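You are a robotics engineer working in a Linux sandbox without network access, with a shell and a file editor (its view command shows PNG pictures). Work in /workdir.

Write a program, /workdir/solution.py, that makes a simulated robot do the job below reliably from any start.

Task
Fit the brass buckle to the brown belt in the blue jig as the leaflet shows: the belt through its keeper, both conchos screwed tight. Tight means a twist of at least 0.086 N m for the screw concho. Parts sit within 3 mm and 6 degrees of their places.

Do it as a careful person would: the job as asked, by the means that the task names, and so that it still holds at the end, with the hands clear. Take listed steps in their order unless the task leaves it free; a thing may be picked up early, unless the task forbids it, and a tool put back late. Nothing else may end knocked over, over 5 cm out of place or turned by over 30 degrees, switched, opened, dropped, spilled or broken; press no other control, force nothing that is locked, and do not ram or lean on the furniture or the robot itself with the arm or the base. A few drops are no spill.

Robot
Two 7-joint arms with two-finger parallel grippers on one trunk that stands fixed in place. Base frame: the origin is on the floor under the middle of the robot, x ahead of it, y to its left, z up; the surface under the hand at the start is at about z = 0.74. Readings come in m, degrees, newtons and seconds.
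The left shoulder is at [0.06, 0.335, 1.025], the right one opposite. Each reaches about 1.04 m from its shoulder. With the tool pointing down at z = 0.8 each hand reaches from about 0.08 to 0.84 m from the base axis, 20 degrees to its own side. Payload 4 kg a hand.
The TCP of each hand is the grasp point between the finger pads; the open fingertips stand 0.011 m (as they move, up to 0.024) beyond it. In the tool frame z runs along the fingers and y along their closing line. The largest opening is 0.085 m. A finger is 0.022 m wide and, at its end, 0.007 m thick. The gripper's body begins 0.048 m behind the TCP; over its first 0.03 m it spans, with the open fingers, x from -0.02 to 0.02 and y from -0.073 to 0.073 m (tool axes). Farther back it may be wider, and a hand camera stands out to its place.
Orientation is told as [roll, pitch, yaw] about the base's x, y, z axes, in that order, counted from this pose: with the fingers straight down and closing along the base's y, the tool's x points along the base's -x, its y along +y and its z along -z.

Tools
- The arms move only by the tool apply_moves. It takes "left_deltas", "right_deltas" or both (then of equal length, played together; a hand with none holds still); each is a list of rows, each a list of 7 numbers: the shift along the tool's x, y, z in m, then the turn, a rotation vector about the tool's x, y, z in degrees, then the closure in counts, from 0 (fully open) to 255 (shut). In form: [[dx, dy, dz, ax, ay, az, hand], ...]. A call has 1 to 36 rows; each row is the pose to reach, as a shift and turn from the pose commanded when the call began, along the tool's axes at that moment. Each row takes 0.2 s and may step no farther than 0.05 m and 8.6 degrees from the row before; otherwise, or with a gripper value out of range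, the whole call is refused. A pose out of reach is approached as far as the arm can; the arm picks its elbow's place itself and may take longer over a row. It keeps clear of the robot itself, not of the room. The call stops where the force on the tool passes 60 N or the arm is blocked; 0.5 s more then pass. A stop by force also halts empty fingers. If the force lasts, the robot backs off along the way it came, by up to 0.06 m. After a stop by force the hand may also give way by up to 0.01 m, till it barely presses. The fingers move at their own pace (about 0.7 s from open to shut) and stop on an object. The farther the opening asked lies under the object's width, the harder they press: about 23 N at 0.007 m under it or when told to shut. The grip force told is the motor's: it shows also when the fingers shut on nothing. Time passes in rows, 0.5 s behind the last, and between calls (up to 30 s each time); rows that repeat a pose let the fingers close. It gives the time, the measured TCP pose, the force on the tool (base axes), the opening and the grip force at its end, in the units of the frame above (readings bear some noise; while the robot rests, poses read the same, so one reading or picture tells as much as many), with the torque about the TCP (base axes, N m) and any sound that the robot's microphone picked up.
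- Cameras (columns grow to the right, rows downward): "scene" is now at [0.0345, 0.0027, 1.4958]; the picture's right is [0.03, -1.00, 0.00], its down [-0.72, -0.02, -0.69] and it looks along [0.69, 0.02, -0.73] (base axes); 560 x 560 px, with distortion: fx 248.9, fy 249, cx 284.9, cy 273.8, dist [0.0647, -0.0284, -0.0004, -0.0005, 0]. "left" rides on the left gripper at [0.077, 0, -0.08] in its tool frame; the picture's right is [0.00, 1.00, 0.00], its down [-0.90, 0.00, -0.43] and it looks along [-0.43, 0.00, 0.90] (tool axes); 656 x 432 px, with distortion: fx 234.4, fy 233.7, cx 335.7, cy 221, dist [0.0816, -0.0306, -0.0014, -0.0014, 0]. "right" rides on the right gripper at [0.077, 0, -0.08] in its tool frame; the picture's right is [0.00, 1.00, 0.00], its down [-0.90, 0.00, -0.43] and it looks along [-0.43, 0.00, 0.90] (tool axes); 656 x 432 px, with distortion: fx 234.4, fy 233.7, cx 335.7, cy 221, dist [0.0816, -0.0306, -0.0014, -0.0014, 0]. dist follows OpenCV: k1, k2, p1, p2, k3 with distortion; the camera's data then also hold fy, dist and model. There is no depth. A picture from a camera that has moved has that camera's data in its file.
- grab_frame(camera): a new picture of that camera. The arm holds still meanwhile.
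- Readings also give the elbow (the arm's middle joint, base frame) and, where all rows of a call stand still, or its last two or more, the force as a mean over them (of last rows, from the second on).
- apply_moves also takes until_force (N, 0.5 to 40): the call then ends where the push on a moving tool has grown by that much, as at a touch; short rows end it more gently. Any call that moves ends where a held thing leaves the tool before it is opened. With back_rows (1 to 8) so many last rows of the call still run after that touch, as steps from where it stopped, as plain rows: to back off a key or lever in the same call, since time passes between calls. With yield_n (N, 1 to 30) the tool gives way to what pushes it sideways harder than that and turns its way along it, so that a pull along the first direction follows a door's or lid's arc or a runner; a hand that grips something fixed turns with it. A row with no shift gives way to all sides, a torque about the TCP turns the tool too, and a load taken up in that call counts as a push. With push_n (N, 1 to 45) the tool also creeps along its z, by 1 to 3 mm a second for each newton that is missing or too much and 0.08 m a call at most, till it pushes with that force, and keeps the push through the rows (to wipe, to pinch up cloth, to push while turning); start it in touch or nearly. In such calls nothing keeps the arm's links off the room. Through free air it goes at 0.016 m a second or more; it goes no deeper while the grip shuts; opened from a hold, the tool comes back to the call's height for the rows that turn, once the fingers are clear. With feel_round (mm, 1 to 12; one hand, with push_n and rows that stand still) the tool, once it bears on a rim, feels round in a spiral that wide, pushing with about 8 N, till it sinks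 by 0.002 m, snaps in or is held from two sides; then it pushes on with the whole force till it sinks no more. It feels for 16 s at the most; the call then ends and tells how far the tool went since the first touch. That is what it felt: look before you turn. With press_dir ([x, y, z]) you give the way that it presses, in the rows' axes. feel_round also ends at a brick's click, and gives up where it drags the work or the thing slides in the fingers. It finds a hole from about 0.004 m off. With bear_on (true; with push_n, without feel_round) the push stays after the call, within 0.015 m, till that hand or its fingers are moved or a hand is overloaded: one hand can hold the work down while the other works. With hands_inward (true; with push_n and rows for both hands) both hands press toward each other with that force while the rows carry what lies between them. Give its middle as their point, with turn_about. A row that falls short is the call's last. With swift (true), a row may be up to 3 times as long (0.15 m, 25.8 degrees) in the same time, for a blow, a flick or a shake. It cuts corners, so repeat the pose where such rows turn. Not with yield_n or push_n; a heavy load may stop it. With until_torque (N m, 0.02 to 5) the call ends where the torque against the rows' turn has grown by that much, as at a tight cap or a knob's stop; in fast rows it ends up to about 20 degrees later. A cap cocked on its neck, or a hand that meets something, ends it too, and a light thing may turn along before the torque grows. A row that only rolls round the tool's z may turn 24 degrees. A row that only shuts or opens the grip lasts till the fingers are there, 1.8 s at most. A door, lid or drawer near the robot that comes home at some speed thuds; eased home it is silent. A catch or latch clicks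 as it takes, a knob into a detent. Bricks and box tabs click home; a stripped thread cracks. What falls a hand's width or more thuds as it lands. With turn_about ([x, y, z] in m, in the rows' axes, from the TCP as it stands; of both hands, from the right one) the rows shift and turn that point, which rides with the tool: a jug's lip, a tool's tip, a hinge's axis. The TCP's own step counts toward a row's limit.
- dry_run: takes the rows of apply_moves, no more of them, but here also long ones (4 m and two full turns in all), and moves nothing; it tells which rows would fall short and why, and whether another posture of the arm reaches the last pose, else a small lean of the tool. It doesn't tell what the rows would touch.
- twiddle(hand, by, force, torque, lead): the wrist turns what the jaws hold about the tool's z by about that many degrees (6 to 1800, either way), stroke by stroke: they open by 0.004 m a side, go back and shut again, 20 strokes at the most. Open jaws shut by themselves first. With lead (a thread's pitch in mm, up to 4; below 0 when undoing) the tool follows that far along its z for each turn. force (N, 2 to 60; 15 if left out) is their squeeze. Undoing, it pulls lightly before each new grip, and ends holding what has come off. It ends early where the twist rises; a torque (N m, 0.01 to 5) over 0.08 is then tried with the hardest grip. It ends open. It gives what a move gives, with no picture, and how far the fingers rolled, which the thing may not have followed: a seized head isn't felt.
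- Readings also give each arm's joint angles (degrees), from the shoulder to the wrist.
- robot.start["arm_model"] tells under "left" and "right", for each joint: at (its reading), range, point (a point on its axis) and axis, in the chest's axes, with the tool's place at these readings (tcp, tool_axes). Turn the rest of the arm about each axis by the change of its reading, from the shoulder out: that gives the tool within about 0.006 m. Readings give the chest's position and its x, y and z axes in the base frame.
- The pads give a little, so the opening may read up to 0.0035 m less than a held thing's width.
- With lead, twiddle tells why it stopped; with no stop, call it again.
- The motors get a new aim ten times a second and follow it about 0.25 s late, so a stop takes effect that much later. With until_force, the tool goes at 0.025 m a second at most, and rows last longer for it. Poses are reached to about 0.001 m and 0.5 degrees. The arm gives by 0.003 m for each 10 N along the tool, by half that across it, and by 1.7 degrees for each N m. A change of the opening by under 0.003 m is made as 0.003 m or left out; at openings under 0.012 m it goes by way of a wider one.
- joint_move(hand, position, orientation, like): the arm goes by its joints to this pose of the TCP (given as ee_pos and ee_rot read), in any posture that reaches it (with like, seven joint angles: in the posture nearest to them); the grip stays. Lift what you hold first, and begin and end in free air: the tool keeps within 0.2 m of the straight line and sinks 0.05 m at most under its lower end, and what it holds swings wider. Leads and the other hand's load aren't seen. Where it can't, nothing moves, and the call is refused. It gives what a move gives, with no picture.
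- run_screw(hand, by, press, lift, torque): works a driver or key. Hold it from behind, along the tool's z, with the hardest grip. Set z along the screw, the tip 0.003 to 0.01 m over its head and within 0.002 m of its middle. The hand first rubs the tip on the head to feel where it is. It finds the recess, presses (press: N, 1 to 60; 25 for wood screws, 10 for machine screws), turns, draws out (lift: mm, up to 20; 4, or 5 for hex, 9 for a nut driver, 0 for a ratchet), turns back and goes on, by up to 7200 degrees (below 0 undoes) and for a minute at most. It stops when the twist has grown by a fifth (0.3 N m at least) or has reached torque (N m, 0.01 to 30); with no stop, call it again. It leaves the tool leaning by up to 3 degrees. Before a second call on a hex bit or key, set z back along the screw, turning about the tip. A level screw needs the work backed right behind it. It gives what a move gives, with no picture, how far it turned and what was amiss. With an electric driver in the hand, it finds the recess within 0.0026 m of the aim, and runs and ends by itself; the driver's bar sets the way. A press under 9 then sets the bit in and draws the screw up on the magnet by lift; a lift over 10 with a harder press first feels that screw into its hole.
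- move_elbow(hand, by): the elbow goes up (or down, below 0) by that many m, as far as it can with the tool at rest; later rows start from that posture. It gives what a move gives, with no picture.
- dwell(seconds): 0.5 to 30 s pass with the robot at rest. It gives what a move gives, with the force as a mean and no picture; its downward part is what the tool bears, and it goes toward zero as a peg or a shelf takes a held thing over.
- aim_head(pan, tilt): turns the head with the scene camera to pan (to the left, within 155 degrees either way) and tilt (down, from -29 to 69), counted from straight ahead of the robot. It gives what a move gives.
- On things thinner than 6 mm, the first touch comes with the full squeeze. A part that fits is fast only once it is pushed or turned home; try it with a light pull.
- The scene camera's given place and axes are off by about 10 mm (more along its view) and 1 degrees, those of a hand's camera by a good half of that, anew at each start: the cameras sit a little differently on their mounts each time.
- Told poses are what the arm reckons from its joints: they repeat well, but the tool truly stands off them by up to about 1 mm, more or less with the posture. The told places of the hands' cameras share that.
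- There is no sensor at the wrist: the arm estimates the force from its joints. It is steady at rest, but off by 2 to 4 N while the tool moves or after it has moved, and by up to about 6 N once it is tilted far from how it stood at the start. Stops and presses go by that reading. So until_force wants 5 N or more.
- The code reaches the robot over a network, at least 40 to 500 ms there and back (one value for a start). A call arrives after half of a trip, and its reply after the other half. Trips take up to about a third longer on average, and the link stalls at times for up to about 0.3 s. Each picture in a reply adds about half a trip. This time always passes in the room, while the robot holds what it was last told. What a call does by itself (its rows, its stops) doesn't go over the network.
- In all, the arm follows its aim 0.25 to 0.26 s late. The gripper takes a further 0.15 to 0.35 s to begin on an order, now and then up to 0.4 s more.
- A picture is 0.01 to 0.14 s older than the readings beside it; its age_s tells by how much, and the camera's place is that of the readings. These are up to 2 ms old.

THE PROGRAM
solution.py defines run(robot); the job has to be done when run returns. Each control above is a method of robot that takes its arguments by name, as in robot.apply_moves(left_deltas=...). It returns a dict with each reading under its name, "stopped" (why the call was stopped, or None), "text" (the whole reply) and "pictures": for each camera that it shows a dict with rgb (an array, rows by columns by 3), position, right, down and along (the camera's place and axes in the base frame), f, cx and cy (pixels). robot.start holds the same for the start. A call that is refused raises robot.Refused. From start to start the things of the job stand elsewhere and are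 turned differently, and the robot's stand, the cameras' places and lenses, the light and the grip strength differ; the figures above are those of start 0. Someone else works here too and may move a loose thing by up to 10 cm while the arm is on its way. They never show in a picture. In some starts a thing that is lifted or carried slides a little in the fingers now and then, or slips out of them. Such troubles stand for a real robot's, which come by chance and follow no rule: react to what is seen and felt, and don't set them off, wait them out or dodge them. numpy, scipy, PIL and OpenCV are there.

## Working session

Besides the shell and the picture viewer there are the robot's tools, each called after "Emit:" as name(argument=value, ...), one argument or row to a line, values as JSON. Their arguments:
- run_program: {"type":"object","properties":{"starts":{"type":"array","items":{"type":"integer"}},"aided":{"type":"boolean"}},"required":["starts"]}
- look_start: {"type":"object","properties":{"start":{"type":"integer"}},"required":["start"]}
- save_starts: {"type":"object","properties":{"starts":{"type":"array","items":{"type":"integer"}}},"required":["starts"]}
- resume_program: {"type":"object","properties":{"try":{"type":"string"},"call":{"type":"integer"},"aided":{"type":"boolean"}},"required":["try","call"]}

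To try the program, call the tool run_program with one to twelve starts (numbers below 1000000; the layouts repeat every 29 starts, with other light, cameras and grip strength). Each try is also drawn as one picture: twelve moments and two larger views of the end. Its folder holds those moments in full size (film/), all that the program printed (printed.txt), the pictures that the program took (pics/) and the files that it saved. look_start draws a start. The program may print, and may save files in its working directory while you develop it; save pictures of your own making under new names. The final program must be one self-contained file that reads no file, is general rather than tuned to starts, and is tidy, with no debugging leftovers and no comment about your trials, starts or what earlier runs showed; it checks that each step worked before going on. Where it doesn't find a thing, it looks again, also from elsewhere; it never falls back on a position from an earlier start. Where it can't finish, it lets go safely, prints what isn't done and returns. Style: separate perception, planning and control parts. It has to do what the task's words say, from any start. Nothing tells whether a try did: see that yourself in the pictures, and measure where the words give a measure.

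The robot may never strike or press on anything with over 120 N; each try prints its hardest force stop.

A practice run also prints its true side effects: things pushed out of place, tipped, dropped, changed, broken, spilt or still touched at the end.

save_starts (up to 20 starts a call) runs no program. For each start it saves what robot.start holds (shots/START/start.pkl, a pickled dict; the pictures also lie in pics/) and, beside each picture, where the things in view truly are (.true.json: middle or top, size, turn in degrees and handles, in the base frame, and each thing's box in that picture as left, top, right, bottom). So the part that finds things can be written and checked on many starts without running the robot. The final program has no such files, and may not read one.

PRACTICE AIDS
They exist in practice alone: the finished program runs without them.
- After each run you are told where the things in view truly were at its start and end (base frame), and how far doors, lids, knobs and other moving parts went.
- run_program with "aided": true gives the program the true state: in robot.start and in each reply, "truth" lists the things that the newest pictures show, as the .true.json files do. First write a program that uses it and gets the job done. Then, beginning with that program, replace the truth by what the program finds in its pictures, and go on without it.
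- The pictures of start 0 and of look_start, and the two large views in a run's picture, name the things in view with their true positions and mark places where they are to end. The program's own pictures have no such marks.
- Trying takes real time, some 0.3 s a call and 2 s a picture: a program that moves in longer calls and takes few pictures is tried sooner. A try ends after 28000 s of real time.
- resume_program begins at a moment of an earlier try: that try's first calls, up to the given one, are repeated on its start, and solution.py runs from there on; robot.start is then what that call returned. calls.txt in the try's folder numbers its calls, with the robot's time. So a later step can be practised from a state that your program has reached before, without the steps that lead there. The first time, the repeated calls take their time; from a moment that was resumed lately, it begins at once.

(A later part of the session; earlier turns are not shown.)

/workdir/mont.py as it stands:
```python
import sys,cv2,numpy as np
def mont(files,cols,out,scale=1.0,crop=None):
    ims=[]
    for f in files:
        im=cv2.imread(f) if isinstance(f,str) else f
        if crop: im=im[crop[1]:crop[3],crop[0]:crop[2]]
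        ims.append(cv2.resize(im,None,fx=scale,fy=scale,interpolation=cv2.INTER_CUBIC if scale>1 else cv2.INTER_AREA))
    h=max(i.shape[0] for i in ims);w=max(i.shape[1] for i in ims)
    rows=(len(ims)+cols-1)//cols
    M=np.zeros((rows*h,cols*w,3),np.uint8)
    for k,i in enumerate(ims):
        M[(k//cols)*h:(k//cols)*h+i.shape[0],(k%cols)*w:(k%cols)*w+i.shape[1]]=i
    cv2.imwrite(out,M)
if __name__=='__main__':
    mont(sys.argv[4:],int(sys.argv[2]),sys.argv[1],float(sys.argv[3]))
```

View /workdir/v/m.png

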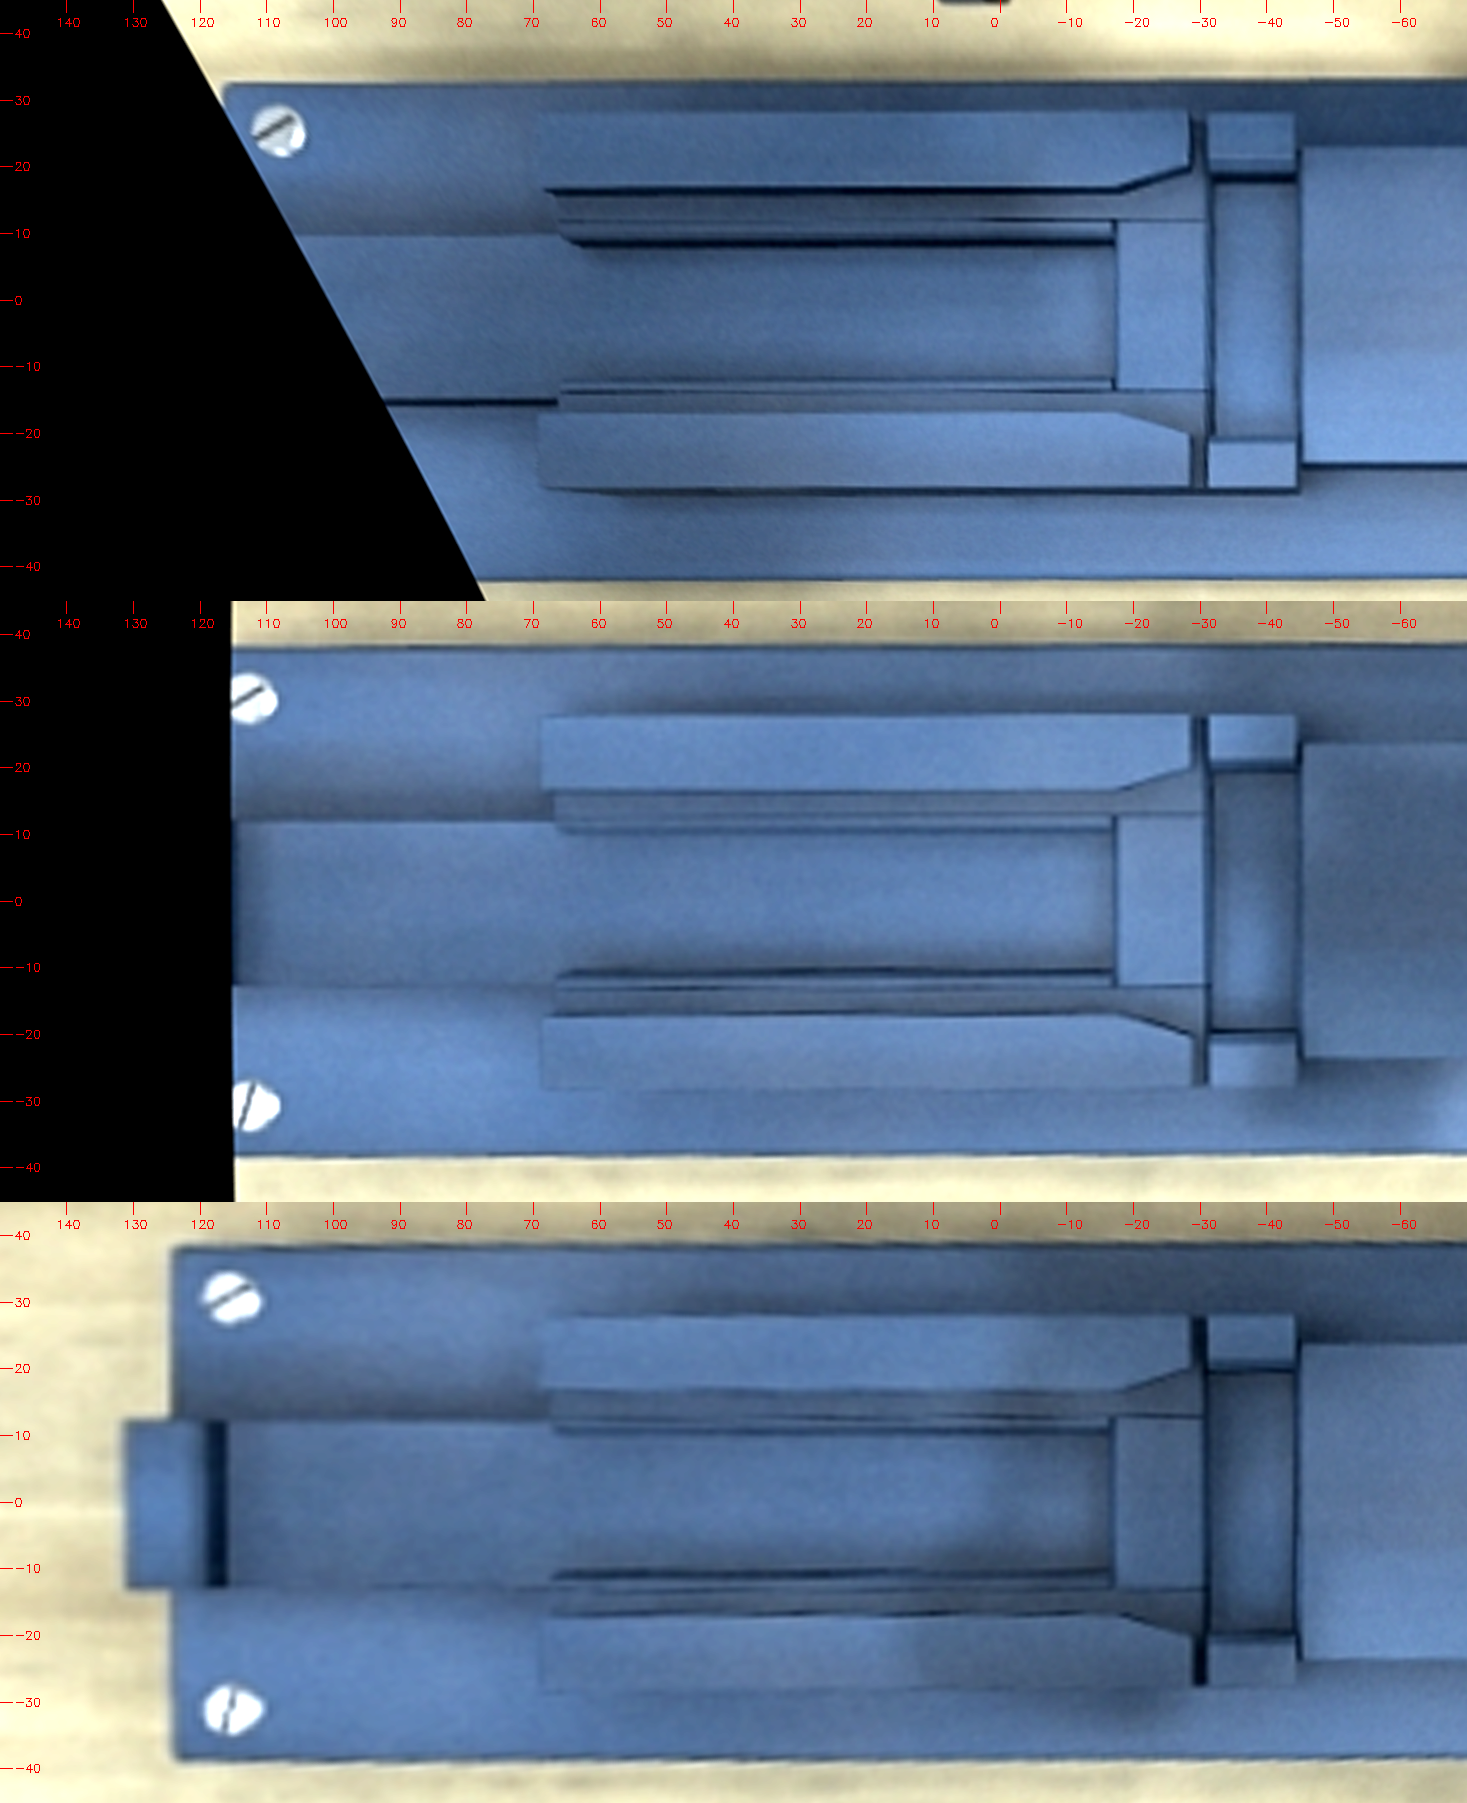

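```bash
mkdir -p /workdir/src; cd /workdir; cat > src/a_geom.py <<'E'
"""Fits the brass buckle to the brown belt in the blue jig.

The order is the leaflet's: buckle into the jig, keeper into its slot, belt
through the keeper, then both conchos.  Lengths are in m and angles in degrees
unless noted; a pose is a 4 x 4 matrix.
"""
from dataclasses import dataclass, field

import cv2
import numpy as np
from scipy import ndimage
from scipy.spatial.transform import Rotation

MM = 0.001


# ============================================================== geometry

def pose(position=(0, 0, 0), rotation=np.eye(3)):
    matrix = np.eye(4)
    matrix[:3, :3] = rotation
    matrix[:3, 3] = position
    return matrix


def shift(x=0.0, y=0.0, z=0.0):
    return pose((x, y, z))


def turn(axis, degrees):
    return pose(rotation=Rotation.from_euler(axis, degrees, degrees=True).as_matrix())


def inverse(matrix):
    return pose(-matrix[:3, :3].T @ matrix[:3, 3], matrix[:3, :3].T)


def apply(matrix, points):
    return np.asarray(points, float) @ matrix[:3, :3].T + matrix[:3, 3]


def from_twist(twist):
    """The pose for a shift (m) followed by a rotation vector (rad)."""
    return pose(twist[:3], Rotation.from_rotvec(twist[3:]).as_matrix())


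def to_twist(matrix):
    return np.r_[matrix[:3, 3], Rotation.from_matrix(matrix[:3, :3]).as_rotvec()]


def unit(vectors):
    return vectors / (np.linalg.norm(vectors, axis=-1, keepdims=True) + 1e-12)


def wrap(degrees):
    return (degrees + 180.0) % 360.0 - 180.0


def heading(matrix):
    """The direction of a pose's x axis, seen from above."""
    return np.degrees(np.arctan2(matrix[1, 0], matrix[0, 0]))


def tilt(matrix):
    return np.degrees(np.arccos(np.clip(matrix[2, 2], -1.0, 1.0)))


class Prism:
    """A convex outline drawn out along an axis; all given in mm."""

    def __init__(self, outline, low, high, axis="z", stuff=None):
        outline = np.asarray(outline, float)
        count = len(outline)
        order = {"x": [2, 0, 1], "y": [0, 2, 1], "z": [0, 1, 2]}[axis]
        rings = [np.c_[outline, np.full(count, end)][:, order] for end in (low, high)]
        self.stuff = stuff
        self.corners = np.vstack(rings) * MM
        here, ahead = np.arange(count), (np.arange(count) + 1) % count
        along = np.array([0.0, 0.0, 1.0])[order]
        sides = np.cross(self.corners[ahead] - self.corners[here], along)
        normals = unit(np.vstack([sides, along, along]))
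        anchors = self.corners[np.r_[here, 0, count]]
        inward = ((anchors - self.corners.mean(0)) * normals).sum(1) < 0
        normals[inward] *= -1
        self.normals, self.offsets = normals, (normals * anchors).sum(1)
        ends = np.full(count, count)
        # Each edge: its two corners, then its two faces.
        self.edges = np.vstack([np.c_[here, ahead, here, ends],
                                np.c_[here + count, ahead + count, here, ends + 1],
                                np.c_[ahead, ahead + count, here, ahead]])

    def cast(self, origin, rays):
        """Distance along each ray to the solid (inf for a miss) and the face that it meets."""
        slope = rays @ self.normals.T
        slope[np.abs(slope) < 1e-9] = 1e-9
        reach = (self.offsets - self.normals @ origin) / slope
        entries = np.where(slope < 0, reach, -np.inf)
        near, far = entries.max(1), np.where(slope > 0, reach, np.inf).min(1)
        return np.where((near <= far) & (near > 0), near, np.inf), entries.argmax(1)


def box(xs, ys, zs, stuff=None):
    outline = [(xs[0], ys[0]), (xs[1], ys[0]), (xs[1], ys[1]), (xs[0], ys[1])]
    return Prism(outline, zs[0], zs[1], stuff=stuff)


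def circle(radius, centre=(0, 0), sides=24):
    angles = np.arange(sides) * 2 * np.pi / sides
    return np.c_[np.cos(angles), np.sin(angles)] * radius + centre


class Shape:
    """A rigid thing made of prisms, with points along their edges."""

    def __init__(self, stuff, prisms, spacing=1.5 * MM):
        self.prisms = prisms
        for prism in prisms:
            prism.stuff = prism.stuff or stuff
        self.corners = np.vstack([prism.corners for prism in prisms])
        self.middle = (self.corners.min(0) + self.corners.max(0)) / 2
        self.radius = np.linalg.norm(self.corners - self.middle, axis=1).max()
        points, tangents, faces, self.links = [], [], [], []
        base = 0
        for prism in prisms:
            for first, second, face_a, face_b in prism.edges:
                start, span = prism.corners[first], prism.corners[second] - prism.corners[first]
                count = max(1, int(np.linalg.norm(span) / spacing))
                for share in (np.arange(count) + 0.5) / count:
                    points.append(start + share * span)
                    tangents.append(span)
                    faces.append(prism.normals[[face_a, face_b]])
                    self.links.append((base + first, base + second, share))
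            base += len(prism.corners)
        self.points, self.tangents, self.faces = np.array(points), unit(np.array(tangents)), np.array(faces)


@dataclass
class Body:
    """A shape at a pose."""
    shape: Shape
    pose: np.ndarray


def cast(bodies, origin, rays):
    """For unit rays from one origin: the distance, normal, material and body of what they meet."""
    depth, normals = np.full(len(rays), np.inf), np.zeros((len(rays), 3))
    stuff, owner = np.full(len(rays), WOOD), np.full(len(rays), -1)
    for index, body in enumerate(bodies):
        start, local = apply(inverse(body.pose), origin), rays @ body.pose[:3, :3]
        towards = body.shape.middle - start
        near = np.flatnonzero(towards @ towards - (local @ towards) ** 2 < body.shape.radius ** 2)
        for prism in body.shape.prisms if len(near) else ():
            distance, face = prism.cast(start, local[near])
            closer = distance < depth[near]
            hit = near[closer]
            depth[hit], stuff[hit], owner[hit] = distance[closer], prism.stuff, index
            normals[hit] = prism.normals[face[closer]] @ body.pose[:3, :3].T
    return depth, normals, stuff, owner


WOOD, BLUE, BRASS, LEATHER, STEEL, RUBBER, UNKNOWN = range(7)
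E
cat > src/c_view.py <<'E'


# ============================================================== perception: pictures and edges

class View:
    """One picture, its lens and the camera's pose."""

    def __init__(self, picture):
        self.rgb = picture["rgb"].astype(np.float32)
        self.focal = np.array([picture["f"], picture.get("fy", picture["f"])])
        self.centre = np.array([picture["cx"], picture["cy"]])
        self.lens = np.array(picture.get("dist", np.zeros(5)), float)
        left, _, right = np.linalg.svd(np.c_[picture["right"], picture["down"], picture["along"]])
        self.told = pose(picture["position"], left @ right)
        self.pose = self.told
        radii = np.linspace(0.0, 1.65, 166)
        growth = 1 + 3 * self.lens[0] * radii ** 2 + 5 * self.lens[1] * radii ** 4 + 7 * self.lens[4] * radii ** 6
        self.widest = radii[np.cumprod(growth > 0.55) > 0].max()

    def _bend(self, flat):
        k1, k2, p1, p2, k3 = self.lens
        x, y = flat[..., 0], flat[..., 1]
        square = x * x + y * y
        gain = 1 + square * (k1 + square * (k2 + square * k3))
        return np.stack([x * gain + 2 * p1 * x * y + p2 * (square + 2 * x * x),
                         y * gain + p1 * (square + 2 * y * y) + 2 * p2 * x * y], -1)

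    def project(self, points, margin=2):
        """Pixels of points in the base frame, and which of them lie in the picture."""
        local = apply(inverse(self.pose), points)
        flat = local[..., :2] / np.maximum(local[..., 2:], 1e-3)
        inside = np.linalg.norm(flat, axis=-1) < self.widest
        pixels = self._bend(np.where(inside[..., None], flat, 0.0)) * self.focal + self.centre
        size = np.array(self.rgb.shape[1::-1]) - 1
        return pixels, inside & (pixels >= margin).all(-1) & (pixels <= size - margin).all(-1)

    def local_rays(self, pixels):
        bent = (np.asarray(pixels, float) - self.centre) / self.focal
        flat = bent.copy()
        for _ in range(10):
            flat = np.clip(flat + bent - self._bend(flat), -2.0, 2.0)
        return unit(np.concatenate([flat, np.ones_like(flat[..., :1])], -1))

    def rays(self, pixels):
        return self.local_rays(pixels) @ self.pose[:3, :3].T

    def cast(self, bodies, pixels):
        return cast(bodies, self.pose[:3, 3], self.rays(pixels))

    def at_height(self, pixels, height):
        rays, origin = self.rays(pixels), self.pose[:3, 3]
        return origin + rays * (height - origin[2]) / np.minimum(rays[..., 2:], -1e-3)

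    def sample(self, pixels, image=None):
        """Values at a two-dimensional array of pixels."""
        pixels = pixels.astype(np.float32)
        return cv2.remap(self.rgb if image is None else image, pixels[..., 0], pixels[..., 1],
                         cv2.INTER_LINEAR, borderMode=cv2.BORDER_REPLICATE)


@dataclass
class Edges:
    """Edge points of a shape, each with the plane through the camera in which it was seen."""
    index: np.ndarray
    planes: np.ndarray
    weights: np.ndarray
    expected: int

    def errors(self, local_points):
        """How far, in pixels, these points in the camera's frame lie off their planes."""
        return (self.planes * unit(local_points)).sum(1)


COLOURS = np.array([(150, 138, 105), (45, 66, 100), (140, 108, 36), (80, 50, 42),
                    (170, 172, 175), (32, 33, 34), (128, 128, 128)], float)


def clear_edges(view, body, others, margin=2.2):
    """The edge points of a body that are in plain sight and have no second edge within a margin of pixels.

    Gives their indices, pixels, directions across the edge and the materials on both sides."""
    shape, origin = body.shape, view.pose[:3, 3]
    points = apply(body.pose, shape.points)
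    facing = np.einsum("nfk,nk->nf", shape.faces, (origin - points) @ body.pose[:3, :3]) > 0
    sharp = (shape.faces[:, 0] * shape.faces[:, 1]).sum(1) < 0.8
    pixels, inside = view.project(points, margin=6)
    index = np.flatnonzero(inside & facing.any(1) & (sharp | ~facing.all(1)))
    bodies = [body, *others]
    distance = np.linalg.norm(points[index] - origin, axis=1)
    index = index[cast(bodies, origin, unit(points[index] - origin))[0] > distance - 0.3 * MM]
    pixels = pixels[index]
    along = view.project(points[index] + 0.1 * MM * shape.tangents[index] @ body.pose[:3, :3].T)[0] - pixels
    across = unit(along)[:, ::-1] * (1, -1)
    probes = pixels + np.array([-margin, -0.3, 0.3, margin])[:, None, None] * across
    depth, normals, stuff, _ = view.cast(bodies, probes.reshape(-1, 2))
    depth, normals, stuff = np.minimum(depth, 9).reshape(4, -1), normals.reshape(4, -1, 3), stuff.reshape(4, -1)

    def alike(a, b, step):
        return ((stuff[a] == stuff[b]) & (np.linalg.norm(normals[a] - normals[b], axis=1) < 0.55)
                & (np.abs(depth[a] - depth[b]) < step))

    good = alike(0, 1, 5 * MM) & alike(2, 3, 5 * MM) & ~alike(1, 2, 2.5 * MM) & (stuff != UNKNOWN).all(0)
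    return index[good], pixels[good], across[good], stuff[1:3, good].T


def find_edges(view, body, others, reach, creases=True, margin=2.2):
    """Looks for each of a body's edge points within a reach of pixels."""
    index, pixels, across, stuff = clear_edges(view, body, others, margin)
    mixed = stuff[:, 0] != stuff[:, 1]
    if not creases:
        index, pixels, across, stuff, mixed = (a[mixed] for a in (index, pixels, across, stuff, mixed))
    if not len(index):
        return Edges(index, np.zeros((0, 3)), np.zeros(0), 0)
    step = 0.25
    offsets = np.arange(-reach - 3, reach + 3 + step, step)
    along = across[:, ::-1] * (1, -1)
    line = pixels[:, None] + offsets[None, :, None] * across[:, None]
    profile = np.mean([view.sample(line + side * along[:, None]) for side in (-1, 0, 1)], axis=0)
    slope = ndimage.gaussian_filter1d(profile, 0.6 / step, axis=1, order=1, mode="nearest") / step
    size = np.linalg.norm(slope, axis=2)

    # Between two materials the change of colour has to go the expected way.
    logs = np.log(profile + 12)
    change = ndimage.gaussian_filter1d(logs, 1.0 / step, axis=1, order=1, mode="nearest") / step
    wanted = np.log(COLOURS[stuff[:, 1]] + 12) - np.log(COLOURS[stuff[:, 0]] + 12)
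    shade = np.where(np.isin(stuff, (RUBBER, STEEL)).any(1), 0.0, 0.85)[:, None]
    wanted = unit(wanted - shade * wanted.mean(1, keepdims=True))
    change = change - shade[:, None] * change.mean(2, keepdims=True)
    score = np.where(mixed[:, None], np.einsum("nsk,nk->ns", change, wanted) / 0.02, size / 3.0)

    peak = (size[:, 1:-1] >= size[:, :-2]) & (size[:, 1:-1] > size[:, 2:]) & (np.abs(offsets[1:-1]) <= reach)
    ranking = np.where(peak, score[:, 1:-1] * np.exp(-0.5 * (offsets[1:-1] / reach) ** 2), 0.0)
    best, rows = ranking.argmax(1) + 1, np.arange(len(index))
    before, top, after = (size[rows, best + side] for side in (-1, 0, 1))
    offset = offsets[best] + step * 0.5 * (before - after) / np.minimum(before - 2 * top + after, -1e-6)
    found = (ranking.max(1) > 0) & (score[rows, best] > 1.0)
    spot = pixels + np.where(found, offset, 0.0)[:, None] * across
    planes = unit(np.cross(view.local_rays(spot - 0.5 * along), view.local_rays(spot + 0.5 * along)))
    planes /= (planes * view.local_rays(spot + across)).sum(1, keepdims=True)
    weights = np.clip(top / 12.0, 0.2, 1.0) * np.where(mixed, 1.0, 0.6)
    return Edges(index[found], planes[found], weights[found], len(index))
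E
cat > off.py <<'E'
"offline helpers"
import pickle,glob,sys
exec(open('/workdir/src/a_geom.py').read()); exec(open('/workdir/src/c_view.py').read())
from mont import mont
def load(f):
    d=pickle.load(open(f,'rb')); v=View(d['pic']); v.state=d['state']; v.hand=d.get('hand','right'); v.name=f; return v
def overlay(v,bodies,others=(),scale=3,pad=15,gain=1.4,allp=True,edges=None):
    im=np.clip(cv2.resize(v.rgb,None,fx=scale,fy=scale,interpolation=cv2.INTER_CUBIC)*gain,0,255).astype(np.uint8)[:,:,::-1].copy()
    P=[]
    for b in bodies:
        idx,px,ac,st=clear_edges(v,b,[o for o in [*bodies,*others] if o is not b],margin=0.35 if allp else 2.2)
        P.append(px)
        for p in px: cv2.circle(im,tuple(np.round(((p+0.5)*scale-0.5)*16).astype(int)),12,(0,0,255),-1,cv2.LINE_AA,4)
    P=np.vstack(P)
    if len(P)==0 or pad is None: return im
    lo=np.maximum((P.min(0)-pad)*scale,0).astype(int); hi=((P.max(0)+pad)*scale).astype(int)
    return im[lo[1]:hi[1],lo[0]:hi[0]]
def bundle(views,make,params,free,poses,mounts,extra=lambda v:[],reaches=(6,4,3,2,2,1.5,1.5),arm=(0.4e-3,0.1),fixmount=False,deltas=None,pose_sig=None,psig=2.0,margin=2.2):
    "views have .key (mount key) and .pkey (pose key); fits shape params, poses, mounts and per-view deltas"
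    for v in views:
        if not hasattr(v,'delta'): v.delta=np.eye(4)
    mk=sorted({v.key for v in views}); pk=sorted({v.pkey for v in views})
    p0=dict(params); poses0=dict(poses)
    n=len(free)+6*(len(mk)+len(pk)+len(views))
    for reach in reaches:
        sh=make(params); L=np.array(sh.links); a,b,s=L[:,0].astype(int),L[:,1].astype(int),L[:,2:]
        D=[]
        for f in free:
            q=dict(params); q[f]+=0.01; c=(np.vstack([p.corners for p in make(q).prisms])-sh.corners)/0.01
            D.append(c[a]*(1-s)+c[b]*s)
        D=np.array(D).reshape(len(free),len(sh.points),3)
        H=np.zeros((n,n));g=np.zeros(n);allr=[]
        for i,v in enumerate(views):
            v.pose=v.told@v.delta@mounts[v.key]
            body=Body(sh,poses[v.pkey]); e=find_edges(v,body,extra(v),reach,creases=reach<=3,margin=margin)
            T=inverse(v.pose)@body.pose; P=sh.points[e.index]; Pc=apply(T,P); r=e.errors(Pc)
            G=e.planes/np.linalg.norm(Pc,axis=1,keepdims=True); Gb=G@T[:3,:3]
            J=np.zeros((len(r),n))
            J[:,:len(free)]=np.einsum('fnk,nk->nf',D[:,e.index],Gb)
            o=len(free)+6*mk.index(v.key); J[:,o:o+6]=-np.c_[G,np.cross(Pc,G)]
            o=len(free)+6*(len(mk)+pk.index(v.pkey)); J[:,o:o+6]=np.c_[Gb,np.cross(P,Gb)]
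            o=len(free)+6*(len(mk)+len(pk)+i); J[:,o:o+6]=-np.c_[G,np.cross(Pc,G)]
            w=e.weights/(1+(r/(0.25*reach))**2)/1.0**2
            H+=J.T@(J*w[:,None]); g+=J.T@(w*r); allr.append(r); v.rms=np.median(np.abs(r)) if len(r) else 9; v.n=(len(r),e.expected)
        sig=[psig]*len(free); x=[params[f]-p0[f] for f in free]
        for k in mk: sig+=([1e-7]*6 if fixmount else [0.006]*3+[0.012]*3); x+=list(to_twist(mounts[k])*(0 if fixmount else 1))
        for k in pk: sig+=list(pose_sig if pose_sig is not None else [0.01,0.01,1e-6,1e-6,1e-6,0.1]); x+=list(to_twist(inverse(poses0[k])@poses[k]))
        for v in views: sig+=[arm[0]]*3+[np.radians(arm[1])]*3; x+=list(to_twist(v.delta))
        W=1/np.array(sig)**2; dx=-np.linalg.solve(H+np.diag(W),g+W*np.array(x))
        sd=np.sqrt(np.diag(np.linalg.inv(H+np.diag(W))))
        for j,f in enumerate(free): params[f]+=dx[j]
        o=len(free)
        for k in mk: mounts[k]=mounts[k]@from_twist(dx[o:o+6]); o+=6
        for k in pk: poses[k]=poses[k]@from_twist(dx[o:o+6]); o+=6
        for v in views: v.delta=v.delta@from_twist(dx[o:o+6]); o+=6; v.pose=v.told@v.delta@mounts[v.key]
        print(reach,'median',np.median(np.abs(np.concatenate(allr))).round(3),len(np.concatenate(allr)))
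    print('  '.join(f'{f}={params[f]:.2f}({sd[j]:.2f})' for j,f in enumerate(free)))
    for k in mk: t=to_twist(mounts[k]); print('mount',k,(t[:3]*1000).round(2),np.degrees(t[3:]).round(3))
    for k in pk: print('pose',k,poses[k][:3,3].round(4),round(heading(poses[k]),2),round(tilt(poses[k]),2))
    return params
CAM_IN_TOOL=pose((0.077,0,-0.08),np.c_[[0,1,0],unit(np.array([-0.9022,0,-0.4312])),unit(np.array([-0.4312,0,0.9022]))])
HAND=Shape(UNKNOWN,[Prism([(s*38,14),(s*58,14),(s*85,-50),(s*30,-50)],-22,22,'x') for s in (1,-1)])
def hand(v): return [Body(HAND,v.told@inverse(CAM_IN_TOOL)@inverse(pose()) if not hasattr(v,'tool') else v.tool)]
E
cat > fitjig.py <<'E'
from off import *
# jig frame: x along the belt (towards the coil), y across
def make(p):
    g=type('P',(),p)
    pr=[box((g.b0,g.b1),(-g.bw,g.bw),(0,g.bz)), box((g.s0,g.pe),(-g.ew,g.ew),(g.bz,g.ez)), box((g.pe,g.k0),(-g.cw,g.cw),(g.bz,g.pz)),
        box((g.k0,g.k1),(-g.kw,g.kw),(g.bz,g.kz)), box((g.k1,g.t1),(-g.tw,g.tw),(g.bz,g.tz)),
        Prism([(g.s0,g.ez),(g.s1,g.ez),(g.s1,g.sc),(g.s2,g.sz),(g.s0,g.sz)],-g.ew,g.ew,'y')]
    for s in (1,-1):
        pr+=[Prism([(s*g.pw,g.bz),(s*g.ow,g.bz),(s*g.ow,g.lz),(s*g.cw,g.lz),(s*g.pw,g.cz)],g.r0,g.k0,'x'),
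             Prism([(g.r0,s*g.rw),(g.r0,s*g.ow),(g.r1,s*g.ow),(g.r1,s*g.fw),(g.f0,s*g.rw)],g.lz,g.rz),
             box((g.k0,g.k1),(s*g.kw,s*g.ow),(g.bz,g.qz))]
        for x in (g.x0,g.x1): pr.append(Prism(circle(g.sr,(x,s*g.sy),16),g.bz,g.bz+0.2,stuff=STEEL))
    return Shape(BLUE,pr)
P=dict(b0=-132.5,b1=132.5,bw=42,bz=14,s0=-128,s1=-118,s2=-120,sc=25,sz=27,pe=19.5,ew=13,ez=18,k0=33.2,k1=46.7,cw=13,pz=23,kw=20.3,kz=20,t1=130,tw=24,tz=23.5,pw=11,ow=28,lz=23,cz=21,r0=-67,r1=30.5,f0=20,rw=17,fw=20,rz=26,qz=26,x0=-123.75,x1=123.75,sy=33.2,sr=4.2)
if __name__=='__main__':
    V=[]
    for f in [f'runs/004_start0/snap_j{k:02d}.pkl' for k in (0,1,2,3,7,10,11,18,19,20,21,22,23,24,25,26,27,28)]: v=load(f); v.key='0r'; v.pkey='0r'; V.append(v)
    m=np.load('m0.npy'); mounts={'0r':from_twist(m[:6])}
    poses={'0r':shift(0.7043,0.002,0.74)@turn('z',-90)}
    bundle(V,make,P,[k for k in P if k not in('x1',)],poses,mounts,extra=hand,reaches=(4,3,3,2,2,1.5,1.5,1.5),margin=1.6)
    pickle.dump((P,poses,mounts),open('jig.pkl','wb'))
    for v in V: print(v.name[-7:],v.n,round(v.rms,2),(to_twist(v.delta)[:3]*1000).round(1),np.degrees(to_twist(v.delta)[3:]).round(2))
    b=Body(make(P),poses['0r'])
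    mont([overlay(V[i],[b],hand(V[i]),gain=1.8) for i in (1,3,6)],1,'v/m.png')
E
time python3 fitjig.py
```

```text
4 median 0.75 6347
3 median 0.423 19995
3 median 0.203 18872
2 median 0.175 18375
2 median 0.17 18469
1.5 median 0.161 18453
1.5 median 0.155 19435
1.5 median 0.151 19558
b0=-134.03(0.49)  b1=135.88(0.08)  bw=41.72(0.08)  bz=12.47(0.14)  s0=-130.35(0.50)  s1=-119.06(0.47)  s2=-120.52(0.48)  sc=22.92(0.21)  sz=24.15(0.22)  pe=18.70(0.22)  ew=12.78(0.04)  ez=19.01(0.17)  k0=31.97(0.19)  k1=46.83(0.16)  cw=12.58(0.04)  pz=22.38(0.23)  kw=21.25(0.08)  kz=17.84(0.21)  t1=131.23(0.09)  tw=23.77(0.05)  tz=23.23(0.15)  pw=11.18(0.04)  ow=27.77(0.06)  lz=23.46(0.15)  cz=21.79(0.17)  r0=-66.32(0.37)  r1=30.36(0.20)  f0=19.04(0.48)  rw=16.81(0.04)  fw=20.24(0.13)  rz=26.09(0.14)  qz=24.99(0.18)  x0=-123.84(0.48)  sy=33.07(0.08)  sr=3.89(0.03)
mount 0r [3.   0.85 6.2 ] [ 0.577 -0.186  0.087]
pose 0r [0.7045 0.0017 0.74  ] -89.96 0.0
j00.pkl (1203, 1221) 0.17 [-0.1  0.2 -0.2] [-0.07  0.01  0.04]
j01.pkl (1353, 1368) 0.15 [-0.1 -0.  -0. ] [-0.07  0.03  0.01]
j02.pkl (974, 1016) 0.16 [ 0.2  0.  -0.2] [-0.03  0.    0.03]
j03.pkl (1197, 1216) 0.16 [ 0.1 -0.   0.3] [-0.09 -0.03  0.  ]
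j07.pkl (1366, 1395) 0.18 [ 0.2 -0.1  0.2] [-0.15 -0.06  0.01]
j10.pkl (1691, 1755) 0.23 [-0.1 -0.4 -0.2] [-0.04 -0.02  0.04]
j11.pkl (839, 887) 0.17 [-0.1  0.1 -0.1] [ 0.   -0.04  0.04]
j18.pkl (1157, 1197) 0.14 [0.  0.  0.2] [ 0.03 -0.    0.03]
j19.pkl (936, 952) 0.12 [-0.1 -0.1 -0.1] [ 0.01  0.02 -0.01]
j20.pkl (944, 948) 0.14 [-0.  -0.1 -0. ] [ 0.11  0.01 -0.02]
j21.pkl (772, 781) 0.13 [-0.  -0.1 -0.3] [ 0.11 -0.   -0.04]
j22.pkl (970, 1002) 0.11 [-0.1  0.  -0.3] [ 0.12 -0.03 -0.06]
j23.pkl (1088, 1106) 0.14 [0.1 0.1 0. ] [0.02 0.03 0.  ]
j24.pkl (1089, 1103) 0.13 [0.1 0.2 0.2] [-0.    0.   -0.01]
j25.pkl (1166, 1218) 0.19 [0.1 0.5 0.1] [-0.02  0.04 -0.01]
j26.pkl (933, 935) 0.12 [ 0.  -0.4 -0. ] [ 0.1  -0.01 -0.07]
j27.pkl (830, 832) 0.11 [-0.  -0.1  0.4] [-0.01  0.01 -0.03]
j28.pkl (1050, 1100) 0.15 [0.  0.1 0.2] [0.01 0.02 0.04]
real	0m23.395s
user	0m32.373s
sys	0m0.534s
```

View /workdir/v/m.png

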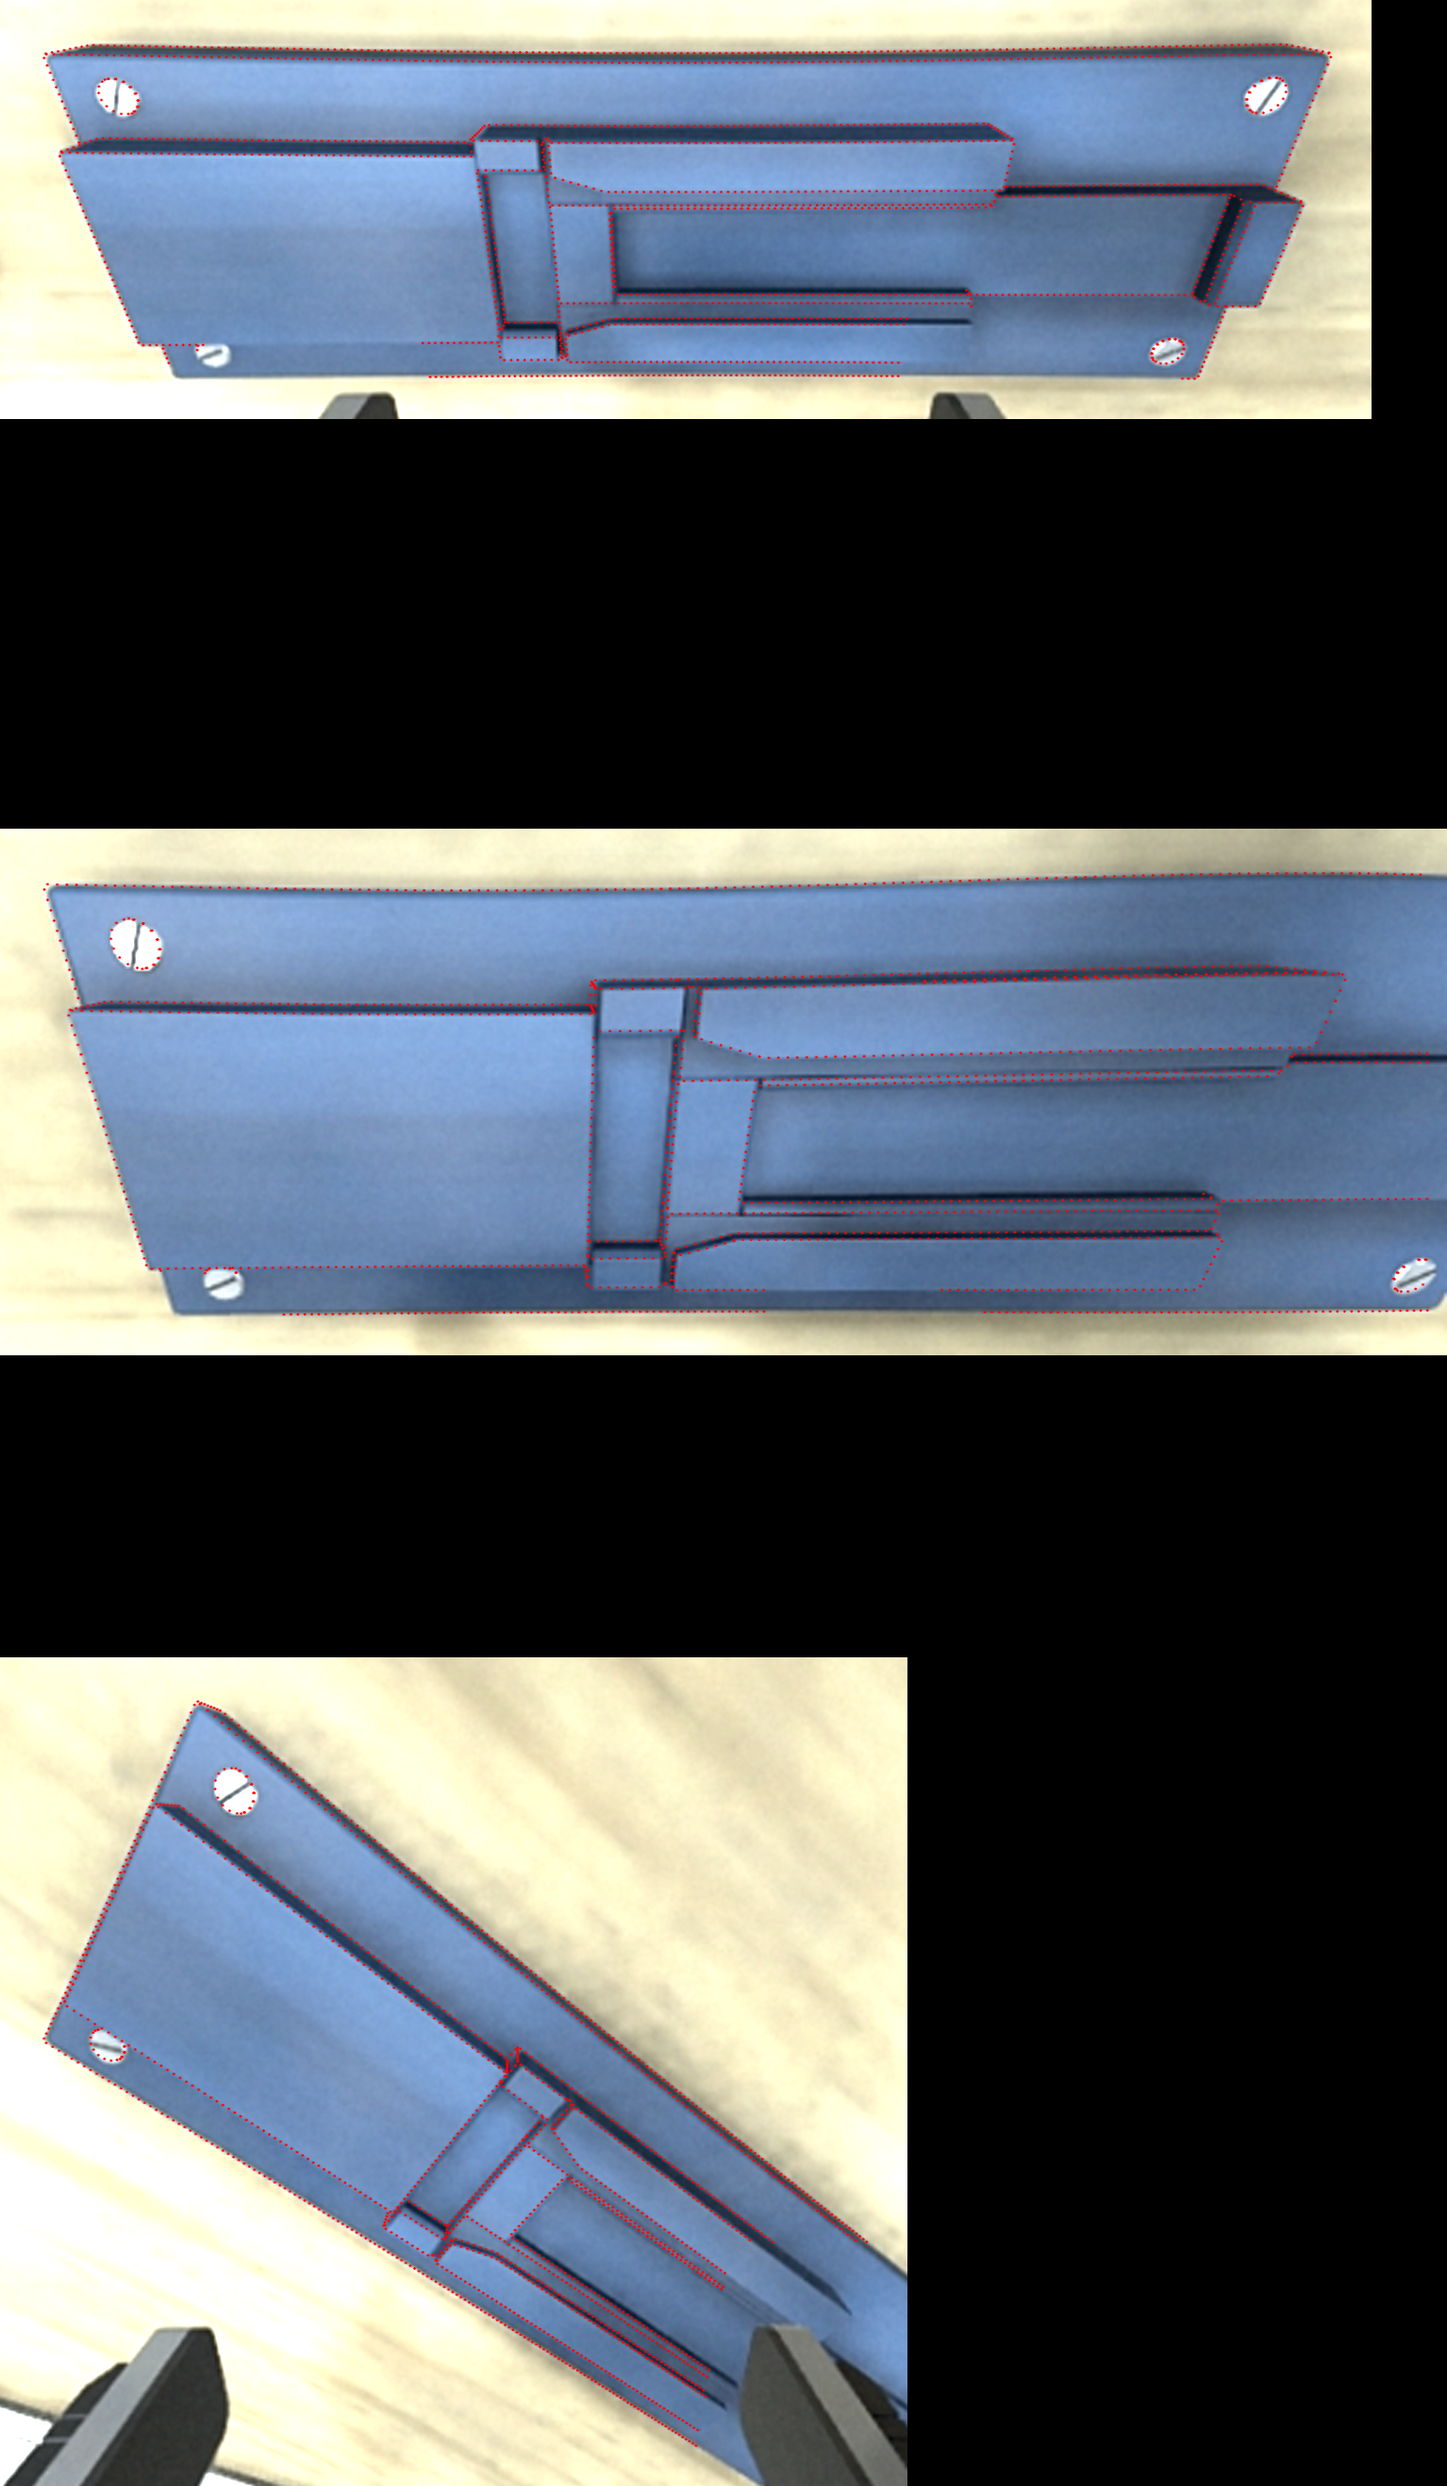

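```bash
cd /workdir; cat > fitjig.py <<'E'
from off import *
# jig frame: x along the belt (towards the coil), y across
def make(p):
    g=type('P',(),p)
    pr=[box((-g.b1,g.b1),(-g.bw,g.bw),(0,g.bz)), box((g.s0,g.pe),(-g.ew,g.ew),(g.bz,g.ez)), box((g.pe,g.k0),(-g.cw,g.cw),(g.bz,g.pz)),
        box((g.k0,g.k1),(-g.kw,g.kw),(g.bz,g.kz)), box((g.k1,g.t1),(-g.tw,g.tw),(g.bz,g.tz)),
        Prism([(g.s0,g.ez),(g.s1,g.ez),(g.s1,g.sc),(g.s2,g.sz),(g.s0,g.sz)],-g.ew,g.ew,'y')]
    for s in (1,-1):
        pr+=[Prism([(s*g.pw,g.bz),(s*g.ow,g.bz),(s*g.ow,g.lz),(s*g.cw,g.lz),(s*g.pw,g.cz)],g.r0,g.k0,'x'),
             Prism([(g.r0,s*g.rw),(g.r0,s*g.ow),(g.r1,s*g.ow),(g.r1,s*g.fw),(g.f0,s*g.rw)],g.lz,g.rz),
             Prism([(s*g.kw,g.bz),(s*g.ow,g.bz),(s*g.ow,g.qz),(s*g.qw,g.qz),(s*g.kw,g.qc)],g.q0,g.q1,'x')]
        for x in (-g.x1,g.x1): pr.append(Prism(circle(g.sr,(x,s*g.sy),16),g.bz,g.bz+0.3,stuff=STEEL))
    return Shape(BLUE,pr)
P=dict(b1=133,bw=42,bz=13,s0=-130.3,s1=-119,s2=-120.5,sc=23,sz=24.2,pe=18.7,ew=12.8,ez=19,k0=32.5,k1=46.3,cw=12.6,pz=23,kw=20,kz=19,t1=131,tw=24,tz=23,pw=11.2,ow=28,lz=23.3,cz=21.8,r0=-66.3,r1=30.4,f0=19,rw=16.8,fw=20.2,rz=26,qz=25.3,qw=21.3,qc=23.5,q0=32.7,q1=46.3,x1=123.75,sy=33.1,sr=4)
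if __name__=='__main__':
    V=[];W=[]
    for f in [f'runs/004_start0/snap_j{k:02d}.pkl' for k in (0,1,2,3,7,10,11,18,19,20,21,22,23,24,25,26,27,28)]: v=load(f); v.key='0r'; v.pkey='0r'; V.append(v)
    for f in sorted(glob.glob('runs/005_start1/snap_j*.pkl')): v=load(f); v.key='1l'; v.pkey='1l'; W.append(v)
    _,poses,mounts=pickle.load(open('jig.pkl','rb'))
    if '1l' not in poses:
        mounts['1l']=np.eye(4); poses['1l']=shift(0.655,0.102,0.74)@turn('z',-90)
        bundle(W,make,P,[],poses,mounts,extra=hand,reaches=(20,14,8,5,3))
    bundle(V+W,make,P,list(P),poses,mounts,extra=hand,reaches=(3,3,2,2,1.5,1.5,1.5,1.2,1.2),margin=1.8)
    pickle.dump((P,poses,mounts),open('jig.pkl','wb'))
    for v in W: print(v.name[-7:],v.n,round(v.rms,2),(to_twist(v.delta)[:3]*1000).round(1),np.degrees(to_twist(v.delta)[3:]).round(2))
    b=Body(make(P),poses['1l'])
    mont([overlay(W[i],[b],hand(W[i]),gain=2.2,scale=2.4) for i in (2,5)],1,'v/m.png')
E
time python3 fitjig.py
```

```text
20 median 9.427 5893
14 median 1.696 6120
8 median 0.455 6415
5 median 0.286 6062
3 median 0.482 16427

mount 1l [-6.94 -3.78  1.97] [ 0.183 -0.416 -0.076]
pose 1l [0.6551 0.0996 0.74  ] -90.06 0.0
3 median 0.477 35658
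3 median 0.282 33757
2 median 0.235 33753
2 median 0.222 33716
1.5 median 0.207 33356
1.5 median 0.199 33136
1.5 median 0.196 32518
1.2 median 0.184 31426
1.2 median 0.181 31396
b1=134.56(0.15)  bw=41.82(0.05)  bz=12.39(0.08)  s0=-130.77(0.17)  s1=-119.38(0.16)  s2=-120.88(0.16)  sc=23.00(0.14)  sz=24.11(0.11)  pe=18.59(0.09)  ew=12.81(0.03)  ez=19.12(0.11)  k0=31.79(0.07)  k1=46.71(0.09)  cw=11.44(0.03)  pz=22.65(0.15)  kw=20.42(0.12)  kz=18.92(0.14)  t1=131.51(0.16)  tw=23.89(0.03)  tz=23.19(0.09)  pw=10.70(0.18)  ow=27.89(0.04)  lz=23.41(0.09)  cz=20.65(0.79)  r0=-66.62(0.10)  r1=30.21(0.10)  f0=18.74(0.36)  rw=16.84(0.03)  fw=20.24(0.11)  rz=26.06(0.08)  qz=25.30(0.10)  qw=21.34(0.07)  qc=23.90(0.59)  q0=32.86(0.10)  q1=45.79(0.09)  x1=124.23(0.15)  sy=33.20(0.05)  sr=3.95(0.03)
mount 0r [3.03 0.86 5.8 ] [ 0.583 -0.215  0.085]
mount 1l [-7.62 -4.04  2.94] [ 0.099 -0.424 -0.023]
pose 0r [0.7045 0.0016 0.74  ] -89.96 0.0
pose 1l [0.6553 0.0997 0.74  ] -90.12 0.0
j00.pkl (1002, 1115) 0.27 [-0.5 -0.   0.2] [-0.02 -0.09 -0.  ]
j01.pkl (1056, 1408) 0.28 [ 1.1 -0.1  0.2] [-0.07  0.09  0.07]
j02.pkl (1017, 1423) 0.33 [0.2 0.1 0. ] [ 0.05 -0.06  0.01]
j03.pkl (838, 1252) 0.33 [ 1.1  0.1 -0.1] [0.03 0.11 0.08]
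j04.pkl (761, 1092) 0.29 [ 0.7  0.  -0.2] [0.04 0.02 0.  ]
j05.pkl (627, 922) 0.31 [ 0.5 -0.1  0.2] [ 0.01 -0.01  0.04]
j06.pkl (76, 123) 0.25 [-0.  -0.1  0. ] [ 0.01 -0.01 -0.01]
j07.pkl (252, 363) 0.24 [-0.1 -0.1 -0.2] [-0.01  0.03  0.01]
j08.pkl (1031, 1133) 0.19 [-0.4 -0.2 -0. ] [ 0.04 -0.01 -0.04]
j09.pkl (672, 745) 0.18 [-0.4 -0.3  0. ] [ 0.07 -0.04 -0.03]
j10.pkl (852, 956) 0.18 [-0.4 -0.2  0.3] [ 0.06 -0.04  0.  ]
j11.pkl (886, 995) 0.27 [-0.4 -0.3 -0.7] [ 0.01  0.04 -0.08]
j12.pkl (362, 408) 0.2 [-0.5 -0.2 -0.4] [ 0.04 -0.01 -0.03]
j13.pkl (591, 770) 0.24 [ 0.1 -0.2  0.1] [-0.01 -0.    0.02]
j14.pkl (1028, 1128) 0.17 [0.3 0.3 0.5] [-0.05 -0.02 -0.01]
j15.pkl (1097, 1166) 0.18 [0.  0.5 0.3] [-0.11  0.02  0.04]
j16.pkl (831, 953) 0.17 [-0.4  0.3 -0. ] [-0.04 -0.05 -0.04]
j17.pkl (693, 847) 0.24 [-0.6  0.  -0.3] [ 0.03  0.01 -0.02]
j18.pkl (932, 1156) 0.21 [-0.4  0.3  0.1] [-0.06  0.01 -0.02]
real	0m44.082s
user	1m9.910s
sys	0m0.635s
```

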